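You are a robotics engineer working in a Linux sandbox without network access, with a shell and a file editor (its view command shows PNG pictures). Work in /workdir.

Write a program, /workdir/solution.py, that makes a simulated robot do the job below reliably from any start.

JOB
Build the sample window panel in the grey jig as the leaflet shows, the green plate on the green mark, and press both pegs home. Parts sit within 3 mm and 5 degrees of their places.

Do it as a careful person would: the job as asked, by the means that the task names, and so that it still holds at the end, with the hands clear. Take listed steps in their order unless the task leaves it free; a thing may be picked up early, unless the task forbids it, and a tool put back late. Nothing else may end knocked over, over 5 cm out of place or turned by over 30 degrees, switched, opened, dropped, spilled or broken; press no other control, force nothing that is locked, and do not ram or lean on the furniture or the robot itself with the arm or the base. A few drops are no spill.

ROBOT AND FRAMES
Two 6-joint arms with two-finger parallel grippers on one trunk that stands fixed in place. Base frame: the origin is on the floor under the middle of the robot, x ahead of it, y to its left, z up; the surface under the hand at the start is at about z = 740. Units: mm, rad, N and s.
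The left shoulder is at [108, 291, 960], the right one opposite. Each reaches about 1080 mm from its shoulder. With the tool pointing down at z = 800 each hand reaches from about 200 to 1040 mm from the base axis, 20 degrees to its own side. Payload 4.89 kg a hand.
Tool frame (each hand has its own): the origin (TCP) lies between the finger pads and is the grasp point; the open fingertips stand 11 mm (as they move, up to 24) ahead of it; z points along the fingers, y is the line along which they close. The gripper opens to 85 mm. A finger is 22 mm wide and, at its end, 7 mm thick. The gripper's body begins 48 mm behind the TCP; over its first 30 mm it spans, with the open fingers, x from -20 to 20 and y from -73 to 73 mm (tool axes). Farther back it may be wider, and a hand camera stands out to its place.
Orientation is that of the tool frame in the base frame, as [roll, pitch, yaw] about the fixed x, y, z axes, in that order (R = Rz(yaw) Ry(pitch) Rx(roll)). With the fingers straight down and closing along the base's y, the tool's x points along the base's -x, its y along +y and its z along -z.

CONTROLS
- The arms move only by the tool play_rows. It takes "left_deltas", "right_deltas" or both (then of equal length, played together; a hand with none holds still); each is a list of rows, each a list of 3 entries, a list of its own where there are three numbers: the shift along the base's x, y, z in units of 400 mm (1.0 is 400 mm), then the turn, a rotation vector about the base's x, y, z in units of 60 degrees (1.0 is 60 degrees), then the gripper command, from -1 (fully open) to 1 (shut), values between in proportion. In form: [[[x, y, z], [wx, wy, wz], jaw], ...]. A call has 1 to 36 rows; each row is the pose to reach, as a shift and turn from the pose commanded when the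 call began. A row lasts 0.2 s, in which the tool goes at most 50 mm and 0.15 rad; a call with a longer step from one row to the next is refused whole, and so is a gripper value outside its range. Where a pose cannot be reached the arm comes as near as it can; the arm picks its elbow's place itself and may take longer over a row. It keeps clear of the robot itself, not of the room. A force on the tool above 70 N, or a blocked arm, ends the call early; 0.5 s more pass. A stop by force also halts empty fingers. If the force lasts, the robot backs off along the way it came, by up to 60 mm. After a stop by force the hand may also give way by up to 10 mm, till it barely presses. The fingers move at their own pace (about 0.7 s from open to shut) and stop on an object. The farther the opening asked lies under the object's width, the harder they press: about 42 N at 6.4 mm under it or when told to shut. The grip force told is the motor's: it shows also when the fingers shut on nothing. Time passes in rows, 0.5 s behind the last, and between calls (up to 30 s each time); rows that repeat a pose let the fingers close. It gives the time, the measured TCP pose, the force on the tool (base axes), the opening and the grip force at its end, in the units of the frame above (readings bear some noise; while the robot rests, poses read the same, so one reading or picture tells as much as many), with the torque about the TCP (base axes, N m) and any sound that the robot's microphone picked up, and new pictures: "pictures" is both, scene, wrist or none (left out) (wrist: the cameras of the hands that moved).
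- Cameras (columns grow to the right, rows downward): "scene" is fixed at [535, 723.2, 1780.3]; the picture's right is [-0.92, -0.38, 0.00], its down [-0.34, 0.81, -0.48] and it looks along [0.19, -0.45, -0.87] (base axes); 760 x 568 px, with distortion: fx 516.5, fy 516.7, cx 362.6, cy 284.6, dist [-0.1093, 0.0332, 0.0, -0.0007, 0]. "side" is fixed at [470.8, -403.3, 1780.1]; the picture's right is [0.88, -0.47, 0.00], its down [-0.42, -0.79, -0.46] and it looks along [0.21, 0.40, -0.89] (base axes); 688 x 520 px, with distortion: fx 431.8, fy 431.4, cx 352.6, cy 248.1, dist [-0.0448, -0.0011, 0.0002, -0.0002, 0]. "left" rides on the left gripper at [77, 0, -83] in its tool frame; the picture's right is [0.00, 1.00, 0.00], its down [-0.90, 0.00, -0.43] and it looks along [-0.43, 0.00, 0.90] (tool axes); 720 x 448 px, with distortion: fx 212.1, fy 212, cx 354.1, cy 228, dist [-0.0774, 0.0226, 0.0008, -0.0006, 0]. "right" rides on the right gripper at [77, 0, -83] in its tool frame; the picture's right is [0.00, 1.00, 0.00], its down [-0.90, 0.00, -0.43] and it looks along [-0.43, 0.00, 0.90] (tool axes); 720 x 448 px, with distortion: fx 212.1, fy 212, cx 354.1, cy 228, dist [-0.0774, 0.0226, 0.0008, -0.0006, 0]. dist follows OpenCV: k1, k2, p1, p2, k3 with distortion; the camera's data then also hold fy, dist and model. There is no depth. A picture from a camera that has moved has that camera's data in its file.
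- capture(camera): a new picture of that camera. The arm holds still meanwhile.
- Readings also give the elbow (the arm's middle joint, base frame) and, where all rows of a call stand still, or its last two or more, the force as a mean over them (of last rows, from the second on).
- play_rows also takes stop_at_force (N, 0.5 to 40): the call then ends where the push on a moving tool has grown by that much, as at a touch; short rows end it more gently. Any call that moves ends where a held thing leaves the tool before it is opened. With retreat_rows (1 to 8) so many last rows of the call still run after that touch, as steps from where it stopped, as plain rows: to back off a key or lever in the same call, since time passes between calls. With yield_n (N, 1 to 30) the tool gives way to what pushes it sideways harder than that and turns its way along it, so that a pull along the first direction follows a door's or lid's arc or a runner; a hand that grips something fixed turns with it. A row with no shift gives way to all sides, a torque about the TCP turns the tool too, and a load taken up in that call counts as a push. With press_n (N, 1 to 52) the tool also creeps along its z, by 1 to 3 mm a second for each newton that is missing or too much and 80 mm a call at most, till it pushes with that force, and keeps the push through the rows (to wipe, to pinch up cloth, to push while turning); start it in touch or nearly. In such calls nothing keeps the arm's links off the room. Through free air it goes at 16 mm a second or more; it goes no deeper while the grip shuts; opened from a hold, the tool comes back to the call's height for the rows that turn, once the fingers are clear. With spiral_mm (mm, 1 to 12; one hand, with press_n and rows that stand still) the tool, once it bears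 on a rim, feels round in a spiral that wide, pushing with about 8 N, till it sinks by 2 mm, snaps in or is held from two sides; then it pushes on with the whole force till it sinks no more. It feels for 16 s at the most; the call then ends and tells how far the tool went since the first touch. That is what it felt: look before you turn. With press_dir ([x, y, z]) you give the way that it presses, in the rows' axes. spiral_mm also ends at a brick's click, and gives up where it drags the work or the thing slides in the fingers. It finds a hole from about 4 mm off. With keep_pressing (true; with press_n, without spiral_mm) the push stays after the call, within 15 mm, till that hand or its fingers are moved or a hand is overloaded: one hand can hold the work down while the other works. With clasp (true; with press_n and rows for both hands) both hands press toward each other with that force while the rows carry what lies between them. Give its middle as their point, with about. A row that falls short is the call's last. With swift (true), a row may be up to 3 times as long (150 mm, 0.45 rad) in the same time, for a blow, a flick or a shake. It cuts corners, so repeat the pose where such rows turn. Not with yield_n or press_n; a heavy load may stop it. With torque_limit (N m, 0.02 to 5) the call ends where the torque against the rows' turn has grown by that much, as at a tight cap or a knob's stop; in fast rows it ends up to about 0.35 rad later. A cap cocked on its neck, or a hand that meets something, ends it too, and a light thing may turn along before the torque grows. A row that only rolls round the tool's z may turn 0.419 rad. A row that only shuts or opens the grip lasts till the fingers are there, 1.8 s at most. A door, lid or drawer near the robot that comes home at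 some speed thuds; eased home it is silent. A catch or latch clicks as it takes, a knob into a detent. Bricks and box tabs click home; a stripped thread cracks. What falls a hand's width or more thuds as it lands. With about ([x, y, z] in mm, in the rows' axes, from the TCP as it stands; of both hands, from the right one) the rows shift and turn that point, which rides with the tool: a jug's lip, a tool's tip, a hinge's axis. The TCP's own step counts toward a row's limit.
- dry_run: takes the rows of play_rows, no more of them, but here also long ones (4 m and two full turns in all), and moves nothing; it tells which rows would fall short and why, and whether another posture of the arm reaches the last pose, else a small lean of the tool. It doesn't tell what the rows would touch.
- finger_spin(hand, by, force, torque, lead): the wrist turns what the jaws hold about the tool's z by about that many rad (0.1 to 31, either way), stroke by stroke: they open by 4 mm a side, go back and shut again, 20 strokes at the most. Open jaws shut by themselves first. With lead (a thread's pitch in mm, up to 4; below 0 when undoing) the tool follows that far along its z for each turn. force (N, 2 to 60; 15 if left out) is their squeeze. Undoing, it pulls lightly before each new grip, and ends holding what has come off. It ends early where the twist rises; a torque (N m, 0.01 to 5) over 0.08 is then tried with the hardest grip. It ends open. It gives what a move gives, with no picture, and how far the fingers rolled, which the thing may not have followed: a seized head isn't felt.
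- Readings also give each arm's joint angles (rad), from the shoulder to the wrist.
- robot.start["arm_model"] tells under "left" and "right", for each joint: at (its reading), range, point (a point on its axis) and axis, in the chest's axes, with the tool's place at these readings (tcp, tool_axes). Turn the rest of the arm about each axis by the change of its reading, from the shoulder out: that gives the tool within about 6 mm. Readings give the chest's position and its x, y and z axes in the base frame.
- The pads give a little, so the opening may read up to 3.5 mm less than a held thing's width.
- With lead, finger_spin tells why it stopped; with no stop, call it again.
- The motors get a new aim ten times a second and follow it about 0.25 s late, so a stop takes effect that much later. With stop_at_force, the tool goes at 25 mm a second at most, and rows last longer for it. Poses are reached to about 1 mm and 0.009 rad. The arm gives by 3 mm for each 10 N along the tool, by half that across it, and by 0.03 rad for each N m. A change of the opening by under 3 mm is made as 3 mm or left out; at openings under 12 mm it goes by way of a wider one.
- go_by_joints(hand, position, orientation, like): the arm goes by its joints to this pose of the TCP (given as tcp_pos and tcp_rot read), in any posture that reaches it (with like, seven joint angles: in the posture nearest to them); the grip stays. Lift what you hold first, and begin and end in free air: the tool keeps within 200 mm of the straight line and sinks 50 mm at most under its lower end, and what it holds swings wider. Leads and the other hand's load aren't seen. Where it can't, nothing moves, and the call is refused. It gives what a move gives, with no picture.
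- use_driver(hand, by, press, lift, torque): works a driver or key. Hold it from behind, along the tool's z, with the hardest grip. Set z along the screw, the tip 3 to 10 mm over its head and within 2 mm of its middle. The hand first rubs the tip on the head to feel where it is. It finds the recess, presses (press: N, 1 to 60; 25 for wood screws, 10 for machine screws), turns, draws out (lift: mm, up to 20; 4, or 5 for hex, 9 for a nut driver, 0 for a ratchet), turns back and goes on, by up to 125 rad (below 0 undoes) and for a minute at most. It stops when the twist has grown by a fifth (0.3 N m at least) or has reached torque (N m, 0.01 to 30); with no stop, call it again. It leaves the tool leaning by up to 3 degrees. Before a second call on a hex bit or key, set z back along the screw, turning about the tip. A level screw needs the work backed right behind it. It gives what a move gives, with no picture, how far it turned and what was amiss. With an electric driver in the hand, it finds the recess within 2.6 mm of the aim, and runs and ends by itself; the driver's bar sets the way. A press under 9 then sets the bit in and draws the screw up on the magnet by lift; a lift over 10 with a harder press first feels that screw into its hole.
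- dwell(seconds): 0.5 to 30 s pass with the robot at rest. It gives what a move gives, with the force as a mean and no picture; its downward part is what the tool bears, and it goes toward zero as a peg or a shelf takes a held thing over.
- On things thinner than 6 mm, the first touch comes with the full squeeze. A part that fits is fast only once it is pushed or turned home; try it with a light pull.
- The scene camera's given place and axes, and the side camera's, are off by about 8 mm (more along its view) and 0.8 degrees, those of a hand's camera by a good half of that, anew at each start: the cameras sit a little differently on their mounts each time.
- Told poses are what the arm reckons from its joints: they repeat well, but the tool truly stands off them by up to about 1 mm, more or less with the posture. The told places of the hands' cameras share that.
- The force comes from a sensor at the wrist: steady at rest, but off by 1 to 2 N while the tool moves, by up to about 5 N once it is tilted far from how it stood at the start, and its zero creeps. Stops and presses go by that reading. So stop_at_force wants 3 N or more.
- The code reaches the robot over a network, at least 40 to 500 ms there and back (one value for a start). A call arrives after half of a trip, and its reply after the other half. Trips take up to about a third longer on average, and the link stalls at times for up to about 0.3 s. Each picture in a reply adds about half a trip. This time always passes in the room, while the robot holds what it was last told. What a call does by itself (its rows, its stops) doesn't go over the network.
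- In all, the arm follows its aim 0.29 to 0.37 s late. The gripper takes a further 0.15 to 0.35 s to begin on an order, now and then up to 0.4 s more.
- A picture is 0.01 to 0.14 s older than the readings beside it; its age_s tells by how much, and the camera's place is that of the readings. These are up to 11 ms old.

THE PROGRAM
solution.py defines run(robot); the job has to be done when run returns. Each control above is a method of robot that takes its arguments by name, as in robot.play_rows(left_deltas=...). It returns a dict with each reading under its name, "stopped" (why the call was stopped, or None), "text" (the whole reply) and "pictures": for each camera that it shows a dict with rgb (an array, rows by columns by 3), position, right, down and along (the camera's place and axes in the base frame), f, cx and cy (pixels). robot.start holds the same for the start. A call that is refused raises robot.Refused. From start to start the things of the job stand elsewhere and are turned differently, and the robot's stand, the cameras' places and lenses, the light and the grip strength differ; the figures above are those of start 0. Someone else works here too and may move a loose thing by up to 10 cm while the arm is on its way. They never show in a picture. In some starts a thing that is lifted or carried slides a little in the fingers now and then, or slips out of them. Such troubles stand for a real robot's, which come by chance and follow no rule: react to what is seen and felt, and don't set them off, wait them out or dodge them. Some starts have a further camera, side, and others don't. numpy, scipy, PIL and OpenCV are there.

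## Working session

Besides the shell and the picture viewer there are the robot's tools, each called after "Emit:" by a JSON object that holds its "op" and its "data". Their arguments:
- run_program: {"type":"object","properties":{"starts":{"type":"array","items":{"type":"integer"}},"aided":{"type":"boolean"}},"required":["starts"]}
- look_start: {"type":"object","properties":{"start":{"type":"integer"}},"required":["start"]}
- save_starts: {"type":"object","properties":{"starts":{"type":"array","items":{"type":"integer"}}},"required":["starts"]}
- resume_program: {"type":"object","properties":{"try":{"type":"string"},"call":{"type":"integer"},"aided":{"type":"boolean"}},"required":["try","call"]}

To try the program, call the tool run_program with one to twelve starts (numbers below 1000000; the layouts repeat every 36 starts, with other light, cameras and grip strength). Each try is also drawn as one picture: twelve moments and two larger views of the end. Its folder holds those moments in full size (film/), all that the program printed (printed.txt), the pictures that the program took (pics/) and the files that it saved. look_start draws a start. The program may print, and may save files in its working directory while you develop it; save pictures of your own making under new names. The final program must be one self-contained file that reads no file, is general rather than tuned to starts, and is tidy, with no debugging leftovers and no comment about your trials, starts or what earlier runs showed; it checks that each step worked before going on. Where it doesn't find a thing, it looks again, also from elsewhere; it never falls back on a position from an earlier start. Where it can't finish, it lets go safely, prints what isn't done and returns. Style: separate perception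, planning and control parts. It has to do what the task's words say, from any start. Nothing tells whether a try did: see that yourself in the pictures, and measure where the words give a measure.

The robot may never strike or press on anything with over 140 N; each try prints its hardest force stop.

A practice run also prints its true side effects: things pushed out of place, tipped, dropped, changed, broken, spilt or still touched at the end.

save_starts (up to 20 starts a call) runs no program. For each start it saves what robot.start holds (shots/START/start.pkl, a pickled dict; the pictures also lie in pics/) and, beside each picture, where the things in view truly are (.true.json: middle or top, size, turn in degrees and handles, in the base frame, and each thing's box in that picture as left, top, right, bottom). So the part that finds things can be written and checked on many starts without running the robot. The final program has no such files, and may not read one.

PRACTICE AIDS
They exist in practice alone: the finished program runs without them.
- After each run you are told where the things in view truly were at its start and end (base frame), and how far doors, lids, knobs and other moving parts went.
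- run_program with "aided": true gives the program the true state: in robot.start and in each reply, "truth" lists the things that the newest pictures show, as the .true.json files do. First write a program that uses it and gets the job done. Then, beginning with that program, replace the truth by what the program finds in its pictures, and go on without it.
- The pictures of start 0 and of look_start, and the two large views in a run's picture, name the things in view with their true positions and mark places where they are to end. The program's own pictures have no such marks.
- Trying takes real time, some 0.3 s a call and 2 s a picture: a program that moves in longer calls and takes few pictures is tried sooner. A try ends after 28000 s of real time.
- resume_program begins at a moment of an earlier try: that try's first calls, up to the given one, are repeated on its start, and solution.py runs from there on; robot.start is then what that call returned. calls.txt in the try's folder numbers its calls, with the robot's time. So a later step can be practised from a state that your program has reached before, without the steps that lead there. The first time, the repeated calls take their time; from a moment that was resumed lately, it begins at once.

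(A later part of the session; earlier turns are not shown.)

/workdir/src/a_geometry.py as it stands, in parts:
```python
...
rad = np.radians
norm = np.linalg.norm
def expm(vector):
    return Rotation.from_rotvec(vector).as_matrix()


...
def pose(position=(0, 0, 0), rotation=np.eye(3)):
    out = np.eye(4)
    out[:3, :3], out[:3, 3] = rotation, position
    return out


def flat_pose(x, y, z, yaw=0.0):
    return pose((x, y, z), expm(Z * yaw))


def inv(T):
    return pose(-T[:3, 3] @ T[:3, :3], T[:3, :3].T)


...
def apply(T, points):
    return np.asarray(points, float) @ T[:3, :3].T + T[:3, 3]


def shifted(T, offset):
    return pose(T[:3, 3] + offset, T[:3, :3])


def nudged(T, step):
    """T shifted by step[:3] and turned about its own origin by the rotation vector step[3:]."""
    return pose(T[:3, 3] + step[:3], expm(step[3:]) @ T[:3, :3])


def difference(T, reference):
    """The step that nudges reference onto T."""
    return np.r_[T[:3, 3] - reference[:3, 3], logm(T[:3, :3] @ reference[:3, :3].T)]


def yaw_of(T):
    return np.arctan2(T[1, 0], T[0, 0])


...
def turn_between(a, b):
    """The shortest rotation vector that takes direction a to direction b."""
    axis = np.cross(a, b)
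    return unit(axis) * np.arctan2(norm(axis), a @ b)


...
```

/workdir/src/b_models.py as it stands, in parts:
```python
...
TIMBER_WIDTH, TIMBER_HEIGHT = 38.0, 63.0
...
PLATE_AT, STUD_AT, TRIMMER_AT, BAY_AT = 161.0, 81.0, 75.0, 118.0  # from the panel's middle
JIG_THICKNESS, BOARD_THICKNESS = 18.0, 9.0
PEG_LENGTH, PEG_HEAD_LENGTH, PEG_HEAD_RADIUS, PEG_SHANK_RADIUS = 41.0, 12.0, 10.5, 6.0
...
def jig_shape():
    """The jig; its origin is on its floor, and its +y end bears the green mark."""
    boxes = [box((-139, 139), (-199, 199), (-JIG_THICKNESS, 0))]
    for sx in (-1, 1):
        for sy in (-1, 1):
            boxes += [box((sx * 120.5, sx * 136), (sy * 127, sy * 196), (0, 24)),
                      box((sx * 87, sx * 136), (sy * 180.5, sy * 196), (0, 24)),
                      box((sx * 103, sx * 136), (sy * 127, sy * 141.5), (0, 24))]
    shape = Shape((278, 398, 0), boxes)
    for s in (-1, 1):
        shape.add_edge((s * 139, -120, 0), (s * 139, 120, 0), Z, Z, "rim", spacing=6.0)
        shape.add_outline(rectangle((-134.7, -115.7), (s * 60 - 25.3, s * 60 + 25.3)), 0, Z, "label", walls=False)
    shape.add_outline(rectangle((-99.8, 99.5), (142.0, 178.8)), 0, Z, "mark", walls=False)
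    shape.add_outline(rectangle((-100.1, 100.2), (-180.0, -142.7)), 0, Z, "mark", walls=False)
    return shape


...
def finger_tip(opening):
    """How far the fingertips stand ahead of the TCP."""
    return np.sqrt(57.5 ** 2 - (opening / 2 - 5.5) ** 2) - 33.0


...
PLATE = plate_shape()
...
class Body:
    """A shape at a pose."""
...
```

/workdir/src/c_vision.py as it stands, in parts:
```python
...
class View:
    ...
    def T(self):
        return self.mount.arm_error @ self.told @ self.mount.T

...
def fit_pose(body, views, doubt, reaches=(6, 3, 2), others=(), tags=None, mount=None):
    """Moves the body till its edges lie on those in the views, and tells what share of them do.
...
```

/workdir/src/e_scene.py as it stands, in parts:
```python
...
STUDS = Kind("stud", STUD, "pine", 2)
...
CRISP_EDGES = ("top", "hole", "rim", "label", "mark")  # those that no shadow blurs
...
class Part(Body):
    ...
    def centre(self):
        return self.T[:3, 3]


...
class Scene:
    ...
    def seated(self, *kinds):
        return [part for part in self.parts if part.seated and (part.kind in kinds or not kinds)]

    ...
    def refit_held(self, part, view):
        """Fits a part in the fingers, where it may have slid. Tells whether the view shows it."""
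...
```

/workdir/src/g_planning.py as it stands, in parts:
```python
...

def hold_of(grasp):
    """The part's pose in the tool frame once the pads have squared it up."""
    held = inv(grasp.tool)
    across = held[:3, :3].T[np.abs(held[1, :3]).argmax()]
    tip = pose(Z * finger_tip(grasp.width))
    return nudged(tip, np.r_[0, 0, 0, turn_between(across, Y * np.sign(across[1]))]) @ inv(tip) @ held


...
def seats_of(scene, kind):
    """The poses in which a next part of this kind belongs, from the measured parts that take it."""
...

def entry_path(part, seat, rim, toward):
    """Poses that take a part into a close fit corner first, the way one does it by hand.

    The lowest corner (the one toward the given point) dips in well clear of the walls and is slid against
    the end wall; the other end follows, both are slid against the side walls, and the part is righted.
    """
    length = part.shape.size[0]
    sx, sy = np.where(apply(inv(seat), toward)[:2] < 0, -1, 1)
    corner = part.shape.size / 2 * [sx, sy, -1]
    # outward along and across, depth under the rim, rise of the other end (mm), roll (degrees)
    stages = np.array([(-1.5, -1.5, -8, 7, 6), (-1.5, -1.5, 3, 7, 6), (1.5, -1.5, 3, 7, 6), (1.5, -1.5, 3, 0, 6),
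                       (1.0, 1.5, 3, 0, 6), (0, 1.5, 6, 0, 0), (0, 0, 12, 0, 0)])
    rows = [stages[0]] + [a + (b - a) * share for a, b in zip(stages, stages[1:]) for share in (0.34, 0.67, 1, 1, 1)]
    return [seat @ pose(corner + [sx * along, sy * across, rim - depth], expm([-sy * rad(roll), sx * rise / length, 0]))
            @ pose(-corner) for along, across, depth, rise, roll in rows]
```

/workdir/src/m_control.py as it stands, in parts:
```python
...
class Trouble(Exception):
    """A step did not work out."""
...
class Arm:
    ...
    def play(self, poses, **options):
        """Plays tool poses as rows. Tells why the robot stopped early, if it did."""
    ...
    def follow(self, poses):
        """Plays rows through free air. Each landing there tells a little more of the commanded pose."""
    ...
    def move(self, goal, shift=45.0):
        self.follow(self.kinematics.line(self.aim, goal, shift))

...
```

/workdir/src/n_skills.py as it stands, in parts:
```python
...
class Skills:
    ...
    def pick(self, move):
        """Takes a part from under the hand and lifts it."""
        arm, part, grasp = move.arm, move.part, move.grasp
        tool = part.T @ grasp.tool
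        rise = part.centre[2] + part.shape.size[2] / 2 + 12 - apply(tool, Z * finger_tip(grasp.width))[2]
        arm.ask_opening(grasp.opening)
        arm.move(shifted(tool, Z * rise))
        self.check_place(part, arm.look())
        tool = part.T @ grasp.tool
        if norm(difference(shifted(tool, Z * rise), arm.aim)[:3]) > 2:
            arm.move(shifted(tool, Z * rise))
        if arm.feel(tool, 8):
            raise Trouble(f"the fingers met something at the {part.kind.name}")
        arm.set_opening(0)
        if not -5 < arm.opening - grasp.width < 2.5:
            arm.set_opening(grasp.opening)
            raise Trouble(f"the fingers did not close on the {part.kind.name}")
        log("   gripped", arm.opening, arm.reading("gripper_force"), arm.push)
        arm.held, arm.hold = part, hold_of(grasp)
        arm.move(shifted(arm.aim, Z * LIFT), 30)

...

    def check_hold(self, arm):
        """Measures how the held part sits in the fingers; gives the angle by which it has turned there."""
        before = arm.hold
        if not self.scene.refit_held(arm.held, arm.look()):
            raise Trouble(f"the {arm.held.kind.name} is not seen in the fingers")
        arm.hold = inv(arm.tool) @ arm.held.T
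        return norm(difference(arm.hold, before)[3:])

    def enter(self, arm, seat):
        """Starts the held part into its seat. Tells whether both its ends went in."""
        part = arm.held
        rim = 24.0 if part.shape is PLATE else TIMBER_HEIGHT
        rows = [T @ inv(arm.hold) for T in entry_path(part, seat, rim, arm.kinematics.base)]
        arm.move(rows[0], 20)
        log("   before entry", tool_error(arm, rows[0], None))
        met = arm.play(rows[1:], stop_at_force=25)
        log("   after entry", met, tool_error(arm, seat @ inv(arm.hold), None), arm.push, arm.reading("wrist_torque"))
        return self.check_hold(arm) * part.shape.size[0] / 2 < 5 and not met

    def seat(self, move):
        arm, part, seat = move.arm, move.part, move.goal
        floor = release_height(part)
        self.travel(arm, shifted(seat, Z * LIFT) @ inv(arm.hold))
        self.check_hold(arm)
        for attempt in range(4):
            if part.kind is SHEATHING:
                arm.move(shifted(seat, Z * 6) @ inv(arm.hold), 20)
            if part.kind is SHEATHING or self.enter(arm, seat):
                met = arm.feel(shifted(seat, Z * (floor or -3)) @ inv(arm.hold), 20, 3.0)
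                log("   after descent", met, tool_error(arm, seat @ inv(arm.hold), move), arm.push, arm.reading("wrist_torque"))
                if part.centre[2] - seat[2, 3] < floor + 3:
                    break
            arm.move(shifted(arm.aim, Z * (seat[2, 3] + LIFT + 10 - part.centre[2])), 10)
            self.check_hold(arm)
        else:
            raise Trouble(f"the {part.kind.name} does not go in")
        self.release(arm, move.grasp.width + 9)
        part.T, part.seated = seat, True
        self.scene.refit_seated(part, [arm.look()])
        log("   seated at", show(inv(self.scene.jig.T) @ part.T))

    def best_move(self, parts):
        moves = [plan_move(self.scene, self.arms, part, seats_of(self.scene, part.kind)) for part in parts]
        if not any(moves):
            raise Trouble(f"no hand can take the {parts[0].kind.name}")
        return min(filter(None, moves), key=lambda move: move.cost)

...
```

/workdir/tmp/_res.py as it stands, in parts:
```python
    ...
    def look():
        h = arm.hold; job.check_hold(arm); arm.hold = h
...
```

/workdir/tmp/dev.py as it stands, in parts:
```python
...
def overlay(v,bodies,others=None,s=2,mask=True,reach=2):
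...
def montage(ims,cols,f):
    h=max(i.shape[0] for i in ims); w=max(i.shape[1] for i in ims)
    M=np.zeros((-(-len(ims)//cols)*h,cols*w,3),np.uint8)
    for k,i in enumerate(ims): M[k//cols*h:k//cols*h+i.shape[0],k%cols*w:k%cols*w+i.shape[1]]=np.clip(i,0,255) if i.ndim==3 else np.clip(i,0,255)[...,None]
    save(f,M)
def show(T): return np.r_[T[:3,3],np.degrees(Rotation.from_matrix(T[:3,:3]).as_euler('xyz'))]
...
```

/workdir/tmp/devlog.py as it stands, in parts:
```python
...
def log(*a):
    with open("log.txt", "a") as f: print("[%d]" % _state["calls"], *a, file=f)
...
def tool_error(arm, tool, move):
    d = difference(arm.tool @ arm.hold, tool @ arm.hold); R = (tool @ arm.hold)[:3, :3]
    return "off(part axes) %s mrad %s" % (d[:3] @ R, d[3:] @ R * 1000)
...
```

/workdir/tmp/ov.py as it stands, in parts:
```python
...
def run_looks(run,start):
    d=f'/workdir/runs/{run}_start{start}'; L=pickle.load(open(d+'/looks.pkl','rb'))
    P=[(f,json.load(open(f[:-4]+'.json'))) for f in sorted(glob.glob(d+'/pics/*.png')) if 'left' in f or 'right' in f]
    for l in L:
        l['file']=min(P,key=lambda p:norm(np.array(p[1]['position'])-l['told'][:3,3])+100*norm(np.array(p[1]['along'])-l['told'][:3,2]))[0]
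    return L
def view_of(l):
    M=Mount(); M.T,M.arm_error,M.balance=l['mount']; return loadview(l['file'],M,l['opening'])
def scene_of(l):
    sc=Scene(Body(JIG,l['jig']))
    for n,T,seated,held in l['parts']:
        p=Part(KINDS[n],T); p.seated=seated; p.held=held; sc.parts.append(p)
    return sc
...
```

View /workdir/tmp/a.png

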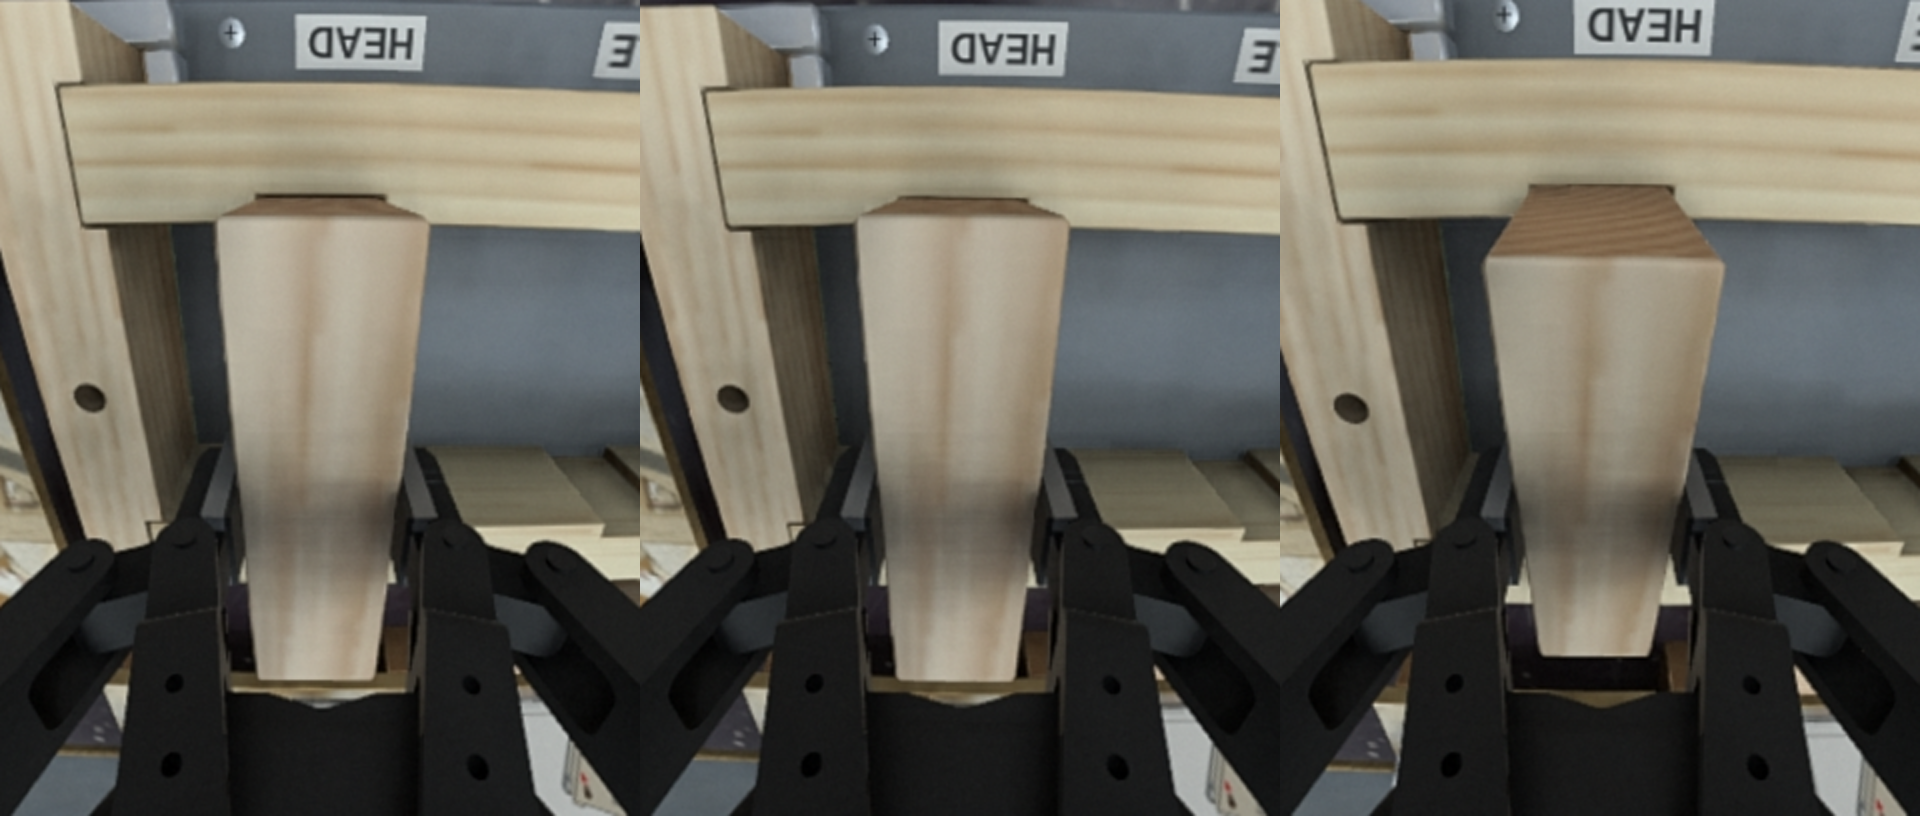

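```bash
cd /workdir/tmp && cat > t9.py <<'EOF'
__name__='x'; exec(open('ov.py').read())
L=run_looks('012',4)
for l in L:
    v=view_of(l); sc=scene_of(l); p=[p for p in sc.parts if p.held][0]; J=inv(sc.jig.T)
    best=None
    for th in (0,.1,.2,-.1,-.2):
        b=Body(p.shape,p.T@pose((0,0,22),expm(Y*th))@pose((0,0,-22)))
        s=fit_pose(b,[v],[6,1,4,.003,.06,.01],(8,4,2,2),tags=CRISP_EDGES)
        if best is None or s>best[0]: best=(s,b.T)
    c=apply(J@best[1],[(sx*69.5,sy*19,-31.5) for sx in(-1,1) for sy in(-1,1)])
    print(l['call'],round(best[0],2),show(J@best[1]),c.round(1).tolist())
    for q in sc.seated(STUDS):
        b=Body(q.shape,q.T); s=fit_pose(b,[v],[2,2,.01,.003,.001,.005],(4,2,2),others=[Body(p.shape,best[1])],tags=CRISP_EDGES)
        if s: print('      stud',round(s,2),show(J@b.T))
EOF
python3 t9.py
```

```text
121 0.97 [ -0.11 -76.18  90.41   0.21  -0.47   0.35] [[-69.2, -95.5, 58.3], [-69.5, -57.5, 58.4], [69.8, -94.6, 59.4], [69.5, -56.6, 59.6]]
      stud 0.84 [-81.36   0.23  30.67   0.    -0.79 -89.94]
      stud 0.98 [82.    0.87 30.37  0.04 -0.6  90.  ]
124 0.93 [ -0.53 -75.93  74.15   0.03  -0.55   0.32] [[-69.6, -95.3, 42.0], [-69.8, -57.3, 42.0], [69.4, -94.5, 43.3], [69.2, -56.5, 43.3]]
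      stud 0.85 [-81.22   0.02  30.68   0.01  -0.8  -89.95]
      stud 1.0 [82.06  0.38 30.36  0.01 -0.6  90.03]
126 0.97 [  1.18 -75.9   61.56   0.03  -3.04   0.33] [[-66.4, -95.3, 26.4], [-66.7, -57.3, 26.4], [72.4, -94.5, 33.8], [72.1, -56.5, 33.8]]
      stud 0.76 [-81.18  -1.11  30.69   0.01  -0.8  -89.93]
      stud 1.0 [81.92 -0.01 30.36  0.01 -0.6  90.02]
128 1.0 [  0.83 -75.93  46.95   0.03  -3.04   0.31] [[-66.8, -95.3, 11.8], [-67.0, -57.3, 11.8], [72.0, -94.5, 19.2], [71.8, -56.5, 19.2]]
      stud 0.77 [-81.54   0.09  30.68   0.01  -0.8  -89.83]
      stud 0.98 [82.52  1.34 30.37 -0.03 -0.61 90.  ]
130 0.97 [ -0.05 -76.51 124.76  -0.09  -0.81   0.43] [[-69.0, -96.1, 92.3], [-69.2, -58.1, 92.3], [70.0, -95.0, 94.3], [69.7, -57.0, 94.2]]
      stud 0.86 [-81.28   0.06  30.68   0.    -0.79 -89.94]
      stud 0.98 [82.18  0.14 30.36  0.02 -0.59 90.09]
142 0.97 [ -0.69 -76.8   90.41  -0.09  -0.27   0.26] [[-70.0, -96.2, 58.6], [-70.1, -58.2, 58.6], [69.0, -95.5, 59.3], [68.9, -57.5, 59.2]]
      stud 0.83 [-81.4   -1.22  30.7    0.01  -0.8  -89.98]
      stud 0.98 [81.77 -0.1  30.35  0.03 -0.6  90.03]
145 1.0 [  1.49 -76.33  77.62   0.08   9.66   0.12] [[-72.3, -95.4, 58.2], [-72.4, -57.4, 58.3], [64.7, -95.2, 34.9], [64.7, -57.2, 34.9]]
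      stud 0.77 [-81.34  -0.02  30.68   0.01  -0.8  -89.9 ]
      stud 0.98 [81.84  0.04 30.36  0.02 -0.6  90.06]
```

```bash
cd /workdir && python3 - <<'EOF'
import re
p='src/g_planning.py'; s=open(p).read()
i=s.index('def entry_path(')
s=s[:i]+'''class Entry:
    """Poses of a part that is cocked over a close seat, so that the bottom corner toward a given point leads."""

    def __init__(self, part, seat, toward):
        self.seat, self.length = seat, part.shape.size[0]
        self.rim = POCKET_DEPTH if part.shape is PLATE else TIMBER_HEIGHT
        self.signs = np.where(apply(inv(seat), toward)[:2] < 0, -1, 1)
        self.corner = part.shape.size / 2 * [*self.signs, -1]
        self.outward = (seat[:3, :2] * self.signs).T

    def pose(self, along, across, depth, rise=0.0, roll=0.0):
        """The corner lies that far outward of its place and under the rim; the other end is raised by rise."""
        turn = expm([-self.signs[1] * roll, self.signs[0] * rise / self.length, 0])
        return self.seat @ pose(self.corner + [*self.signs * [along, across], self.rim - depth], turn) @ pose(-self.corner)


def straight(start, end, count=3, rest=3):
    """Poses in even steps from start to end, and some more in which the arm comes to rest."""
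    return [nudged(start, difference(end, start) * min(i / count, 1)) for i in range(1, count + rest + 1)]


def swaying(start, end, sway=1.8):
    """Poses of a part from start to end, swaying lengthwise: an end that has caught in its notch comes free again."""
    step = difference(end, start)
    strokes = int(np.ceil(max(norm(step[:3]) / 2, norm(step[3:]) / 0.05, 2)))
    turns = [start] + [nudged(start, step * i / strokes) @ pose(X * sway * (-1) ** i) for i in range(1, strokes + 1)] + [end]
    return [T for a, b in zip(turns, turns[1:]) for T in straight(a, b, 2, 1)] + [end] * 2
'''
s=s.replace('''def hold_of(grasp):
    """The part's pose in the tool frame once the pads have squared it up."""
    held = inv(grasp.tool)
    across = held[:3, :3].T[np.abs(held[1, :3]).argmax()]
    tip = pose(Z * finger_tip(grasp.width))
    return nudged(tip, np.r_[0, 0, 0, turn_between(across, Y * np.sign(across[1]))]) @ inv(tip) @ held
''','''def hold_of(grasp, tool=None):
    """The part's pose in the tool frame once the pads have squared it up; tool is where they truly shut on it."""
    held = inv(grasp.tool if tool is None else tool)
    across = held[:3, :3].T[np.abs(held[1, :3]).argmax()]
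    site = apply(held @ grasp.tool, Z * finger_tip(grasp.width))
    return nudged(pose(site), np.r_[0, -site[1], 0, turn_between(across, Y * np.sign(across[1]))]) @ pose(-site) @ held
''')
open(p,'w').write(s)
p='src/b_models.py'; s=open(p).read()
s=s.replace("JIG_THICKNESS, BOARD_THICKNESS = 18.0, 9.0","JIG_THICKNESS, POCKET_DEPTH, BOARD_THICKNESS = 18.0, 24.0, 9.0")
s=s.replace("(0, 24))","(0, POCKET_DEPTH))")
open(p,'w').write(s)
p='src/n_skills.py'; s=open(p).read()
i=s.index('    def check_hold('); j=s.index('    def best_move(')
s=s[:i]+'''    def check_hold(self, arm):
        """Measures how the held part sits in the fingers; gives the angle by which it has turned there."""
        before = arm.hold
        if not self.scene.refit_held(arm.held, arm.look()):
            raise Trouble(f"the {arm.held.kind.name} is not seen in the fingers")
        change = difference(inv(arm.tool) @ arm.held.T, before)
        if (np.abs(change) > [1.6, 2, 3, 1, 0.02, 1]).any():
            arm.hold = inv(arm.tool) @ arm.held.T
        arm.held.T = arm.tool @ arm.hold
        return abs(change[4])

    def guide(self, arm, poses, force=25):
        """Takes the held part through these poses. Tells whether it was stopped."""
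        return bool(arm.play([T @ inv(arm.hold) for T in poses], stop_at_force=force))

    def slide(self, arm, pose_at, way, force):
        """Slides the held part outward, step by step, till it bears on a wall. Tells how far it was sent."""
        for offset in (0.5, 2.0, 3.5, 5.0):
            self.guide(arm, straight(arm.aim @ arm.hold, pose_at(offset)))
            log("      slide", offset, tool_error(arm, self._seat @ inv(arm.hold), None), "F", arm.push @ self._seat[:3, :3])
            if -arm.push @ way > force:
                break
        return offset

    def enter(self, arm, entry):
        """Starts the held part into its seat corner first, the way one does it by hand.

        The corner dips in well clear of the walls and is slid against the end wall; the other end follows,
        both are slid against the side walls, and the part is righted. Gives the seat as it was felt.
        """
        self._seat = entry.seat
        depth, rise, roll = 4.2, 9.0, rad(12)
        arm.move(entry.pose(-2.5, -3.3, -8, rise, roll) @ inv(arm.hold), 20)
        arm.follow([arm.aim] * 2)
        self.guide(arm, straight(arm.aim @ arm.hold, entry.pose(-2.5, -3.3, depth, rise, roll), 5, 1))
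        along = self.slide(arm, lambda offset: entry.pose(offset, -3.3, depth, rise, roll), entry.outward[0], 2.0)
        self.guide(arm, straight(arm.aim @ arm.hold, entry.pose(along, -3.3, depth, 0, roll), 4, 1))
        across = self.slide(arm, lambda offset: entry.pose(0, offset, depth, 0, roll), entry.outward[1], 3.5)
        self.guide(arm, swaying(arm.aim @ arm.hold, entry.pose(0, across - 0.5, depth + 1)))
        log("      righted", tool_error(arm, self._seat @ inv(arm.hold), None), "F", arm.push @ self._seat[:3, :3])
        return shifted(self.as_felt(arm, entry.seat), -0.7 * entry.outward[1])

    @staticmethod
    def as_felt(arm, seat):
        """The seat, moved sideways and turned to where its walls hold the part."""
        off = inv(seat) @ arm.held.T
        return seat @ flat_pose(0, off[1, 3], 0, yaw_of(off))

    def lower(self, arm, seat, heights):
        """Works the held part down to these heights over its seat. Tells whether it went down square."""
        for height in heights:
            stopped = self.guide(arm, swaying(arm.aim @ arm.hold, shifted(seat, Z * height)), 20)
            log("      lowered", height, stopped, tool_error(arm, self._seat @ inv(arm.hold), None), "F", arm.push @ self._seat[:3, :3])
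            if self.check_hold(arm) * arm.held.shape.size[0] / 2 > 4 or stopped:
                return False
            seat = self.as_felt(arm, seat)
        return True

    def seat(self, move):
        pass

'''+s[j:]
s=s.replace("arm.held, arm.hold = part, hold_of(grasp)","arm.held, arm.hold = part, hold_of(grasp, inv(part.T) @ arm.tool)")
open(p,'w').write(s)
EOF
cat > tmp/x3.py <<'EOF'
def experiment(job):
    arm = [a for a in job.arms if a.held][0]; part = arm.held; sc = job.scene
    seat0 = min(seats_of(sc, part.kind), key=lambda s: norm(difference(s, part.T) * [1,1,1,99,99,99])); log("seat", show(inv(sc.jig.T) @ seat0))
    rng = np.random.default_rng(1); job.check_hold(arm)
    for k in range(10):
        e = rng.uniform(-1, 1, 3) * [2, 2, .008]; seat = seat0 @ flat_pose(e[0], e[1], 0, e[2]); log("=== trial", k, e * [1, 1, 1000])
        entry = Entry(part, seat, arm.kinematics.base)
        felt = job.enter(arm, entry)
        ok = job.lower(arm, felt, (entry.rim - 13, 30, 4))
        print(k, (e * [1, 1, 1000]).round(1), ok)
        if ok: job.guide(arm, swaying(arm.aim @ arm.hold, shifted(arm.aim @ arm.hold, Z * 20)))
        arm.move(shifted(arm.aim, Z * (seat[2, 3] + 95 - part.centre[2])), 10); job.check_hold(arm)
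EOF
python3 tmp/mkresume.py 010 4 109 tmp/x3.py
```

```text
(no output)
```

Emit:
{"op": "resume_program", "data": {"try": "010_start4", "call": 109}}

```text
start 4: the program ran to its end; ended at 428 s after 57 calls; force stops 0; side effects: wp trimmer1 is still touched; picture: runs/013_start4/film.png
truly, at the start (base frame, mm): sole plate middle [665.0, 439.0, 771.0], turned -179.0 degrees; head plate middle [850.0, 603.0, 771.0], turned -2.0 degrees; wall stud middle [692.0, 300.0, 771.0], turned -2.0 degrees; window trimmer middle [881.0, 166.0, 771.0], turned -97.0 degrees; insulation block middle [522.0, -463.0, 770.0], turned 120.0 degrees; wall stud middle [651.0, 372.0, 771.0], turned -3.0 degrees; window trimmer middle [876.0, -52.0, 771.0], turned 77.0 degrees; insulation block middle [737.0, -489.0, 770.0], turned -177.0 degrees; sheathing board middle [725.0, -270.0, 776.0], turned 0.0 degrees; oak peg middle [548.0, 508.0, 749.0], turned -24.0 degrees; oak peg middle [928.0, 340.0, 749.0], turned 131.0 degrees
truly, at the end (base frame, mm): sole plate middle [680.0, 221.0, 789.0], turned 180.0 degrees; head plate middle [680.0, -102.0, 789.0], turned 0.0 degrees; wall stud middle [762.0, 59.0, 789.0], turned 90.0 degrees; window trimmer middle [881.0, 166.0, 771.0], turned -97.0 degrees; insulation block middle [522.0, -463.0, 770.0], turned 120.0 degrees; wall stud middle [599.0, 59.0, 789.0], turned -90.0 degrees; window trimmer middle [683.0, -16.0, 835.0], turned 0.0 degrees; insulation block middle [737.0, -489.0, 770.0], turned -177.0 degrees; sheathing board middle [725.0, -270.0, 776.0], turned 0.0 degrees; oak peg middle [548.0, 508.0, 749.0], turned -24.0 degrees; oak peg middle [928.0, 340.0, 749.0], turned 131.0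 degrees; leaflet middle [1041.0, 63.0, 923.0], turned -90.0 degrees
0 [ 0.   1.8 -5.7] True
1 [ 1.8 -0.8 -1.2] False
Trouble the trimmer is not seen in the fingers
```

```bash
cd /workdir && cat runs/013_start4/log.txt | cut -c1-230
```

```text
[109] seat [0.22, -74.84, 31.5, 0.0, 0.0, 0.48]
[110]     refit_held trimmer True [0.97] [ 0.  -0.2 -0.3] [ 0.  -5.5 -0.5]
[110] === trial 0 [ 0.   1.8 -5.7]
[114]       slide 0.5 off(part axes) [-2.7 -4.  66.4] mrad [211.4 -65.6  -0.7] F [ 1.  -0.1  1.1]
[115]       slide 2.0 off(part axes) [-3.3 -3.6 66.7] mrad [211.5 -68.4   0.6] F [ 3.  -0.6  1.6]
[117]       slide 0.5 off(part axes) [ 0.1 -6.9 62.1] mrad [213.8  -0.5  -4.6] F [-0.1 -0.1 -0.2]
[118]       slide 2.0 off(part axes) [-0.5 -8.1 62. ] mrad [208.8  -2.2  -1.4] F [0.3 0.5 1.2]
[119]       slide 3.5 off(part axes) [-0.  -9.5 62.3] mrad [211.8  -0.3  -2.6] F [0.5 2.1 1.8]
[120]       slide 5.0 off(part axes) [ -0.4 -10.6  62.8] mrad [215.8  -0.3  -2.6] F [0.1 3.4 2.2]
[121]       righted off(part axes) [-0.9 -3.2 58.7] mrad [ 4.8  0.  -0.4] F [-1.1  1.8  2.9]
[122]       lowered 50.0 False off(part axes) [-0.3 -2.2 50.2] mrad [ 2.8 -2.  -0.4] F [-0.2 -0.7 -0.9]
[123]     refit_held trimmer True [0.97] [ 0.1 -0.3 -0.3] [  0.1 -12.2   0.2]
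[125]       lowered 30 False off(part axes) [-0.4 -1.9 29.9] mrad [ 2.8 -2.  -2.6] F [ 0.9 -0.3 -0.8]
[126]     refit_held trimmer True [0.93] [-0.5 -0.7 -0.5] [ 0.2 -2.1  0.7]
[128]       lowered 4 False off(part axes) [ 0.1 -1.7  3.9] mrad [ 0.8 -4.  -0.6] F [ 0.8 -2.  -0.5]
[129]     refit_held trimmer True [0.93] [ 0.1 -0.2 -0.2] [ 0.  -6.7 -0. ]
[132]     refit_held trimmer True [0.97] [-0.1 -0.3 -0.1] [ 0.1 -6.3 -1.3]
[132] === trial 1 [ 1.8 -0.8 -1.2]
[136]       slide 0.5 off(part axes) [-2.8 -3.5 66.5] mrad [210.3 -67.   -5.1] F [ 0.1 -0.2  0.1]
[137]       slide 2.0 off(part axes) [-4.1 -4.3 65.9] mrad [210.3 -67.   -5.1] F [0.3 0.1 0.1]
[138]       slide 3.5 off(part axes) [-5.6 -3.5 66.5] mrad [210.3 -67.   -5.1] F [ 1.9 -0.2  0.7]
[139]       slide 5.0 off(part axes) [-5.9 -4.  67. ] mrad [211.2 -70.2  -6.7] F [3.4 0.8 1.5]
[141]       slide 0.5 off(part axes) [-0.3 -6.8 62.3] mrad [213.8   1.6  -4.1] F [-0.6  1.5  1.3]
[142]       slide 2.0 off(part axes) [-0.  -7.7 62.7] mrad [216.8  -0.6  -5.9] F [-0.1  3.1  1.4]
[143]       slide 3.5 off(part axes) [ 0.1 -8.6 63.1] mrad [220.8   0.3  -6. ] F [-0.6  4.6  2.1]
[144]       righted off(part axes) [-0.5 -1.8 59.7] mrad [ 7.8 -2.  -3.9] F [-1.5  2.9  3.1]
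[145]       lowered 50.0 False off(part axes) [-1.6 -0.4 52.3] mrad [ 2.8 -0.  -6.1] F [-7.3  0.9  4.9]
[146]     refit_held trimmer True [0.94] [-0.9 -0.2 -1.6] [  0.  -59.6   0. ]
[148]     refit_held trimmer True [0.87, 0.87, 0.87] [ 0.5 -0.1  0.6] [  0.  -15.4   1.7]
[148] === trial 2 [ 1.3 -0.4  0.8]
[152]       slide 0.5 off(part axes) [-2.8 -4.3 66.3] mrad [208.9 -66.   -2.4] F [-0.1 -0.2 -0.3]
[153]       slide 2.0 off(part axes) [-4.5 -3.7 66.4] mrad [208.9 -66.   -2.4] F [-0.1 -0.1 -0.2]
[154]       slide 3.5 off(part axes) [-5.5 -4.2 66.7] mrad [208.9 -66.   -2.4] F [-0.  -0.1 -0.6]
[155]       slide 5.0 off(part axes) [-6.4 -3.8 66.3] mrad [208.9 -66.   -2.4] F [ 0.4 -0.2 -0.3]
[157]       slide 0.5 off(part axes) [-0.  -7.4 62.3] mrad [210.5  -1.3  -0.2] F [-0.7  0.1 -0.4]
[158]       slide 2.0 off(part axes) [-0.2 -8.  62.1] mrad [211.5  -1.5  -2.3] F [-0.3  0.9  0.2]
[159]       slide 3.5 off(part axes) [-0.4 -9.7 63.1] mrad [215.4   2.1  -6.9] F [0.3 2.6 1.4]
[160]       slide 5.0 off(part axes) [ -0.4 -10.9  63.3] mrad [215.4   1.9  -7.9] F [0.4 3.3 1.9]
[161]       righted off(part axes) [-1.2 -4.  59.2] mrad [-2.4  4.4  3.3] F [-1.5 -0.4  3.1]
[162]       lowered 50.0 False off(part axes) [ 0.4 -1.2 51.5] mrad [3.8 3.4 0.9] F [1.5 4.3 2.7]
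[163]     refit_held trimmer True [0.66, 0.83, 0.83] [-3.3 -0.2  3.4] [ 0.  46.6 -2.4]
[165]       lowered 30 False off(part axes) [ 0.5 -0.9 37.6] mrad [ 0.9 -1.  -4.3] F [-0.  -0.2 13.8]
[166]     refit_held trimmer False [0.14, 0.19, 0.57] [0. 0. 0.] [0. 0. 0.]
```

```bash
cd /workdir/tmp && cat > t10.py <<'EOF'
__name__='x'; exec(open('ov.py').read())
L=run_looks(sys.argv[1],int(sys.argv[2])); ims=[]
for c in map(int,sys.argv[3:]):
    l=[l for l in L if l['call']==c][0]; v=view_of(l); sc=scene_of(l); p=[p for p in sc.parts if p.held][0]
    ok=sc.refit_held(p,v)
    im=overlay(v,[p],[],s=2)[80:896,440:1000].copy(); cv2.putText(im,str(c),(5,20),0,.7,(255,255,0),2); ims.append(im)
montage(ims,4,'a.png')
EOF
python3 t10.py 013 4 146 148 163 166
```

```text
(no output)
```

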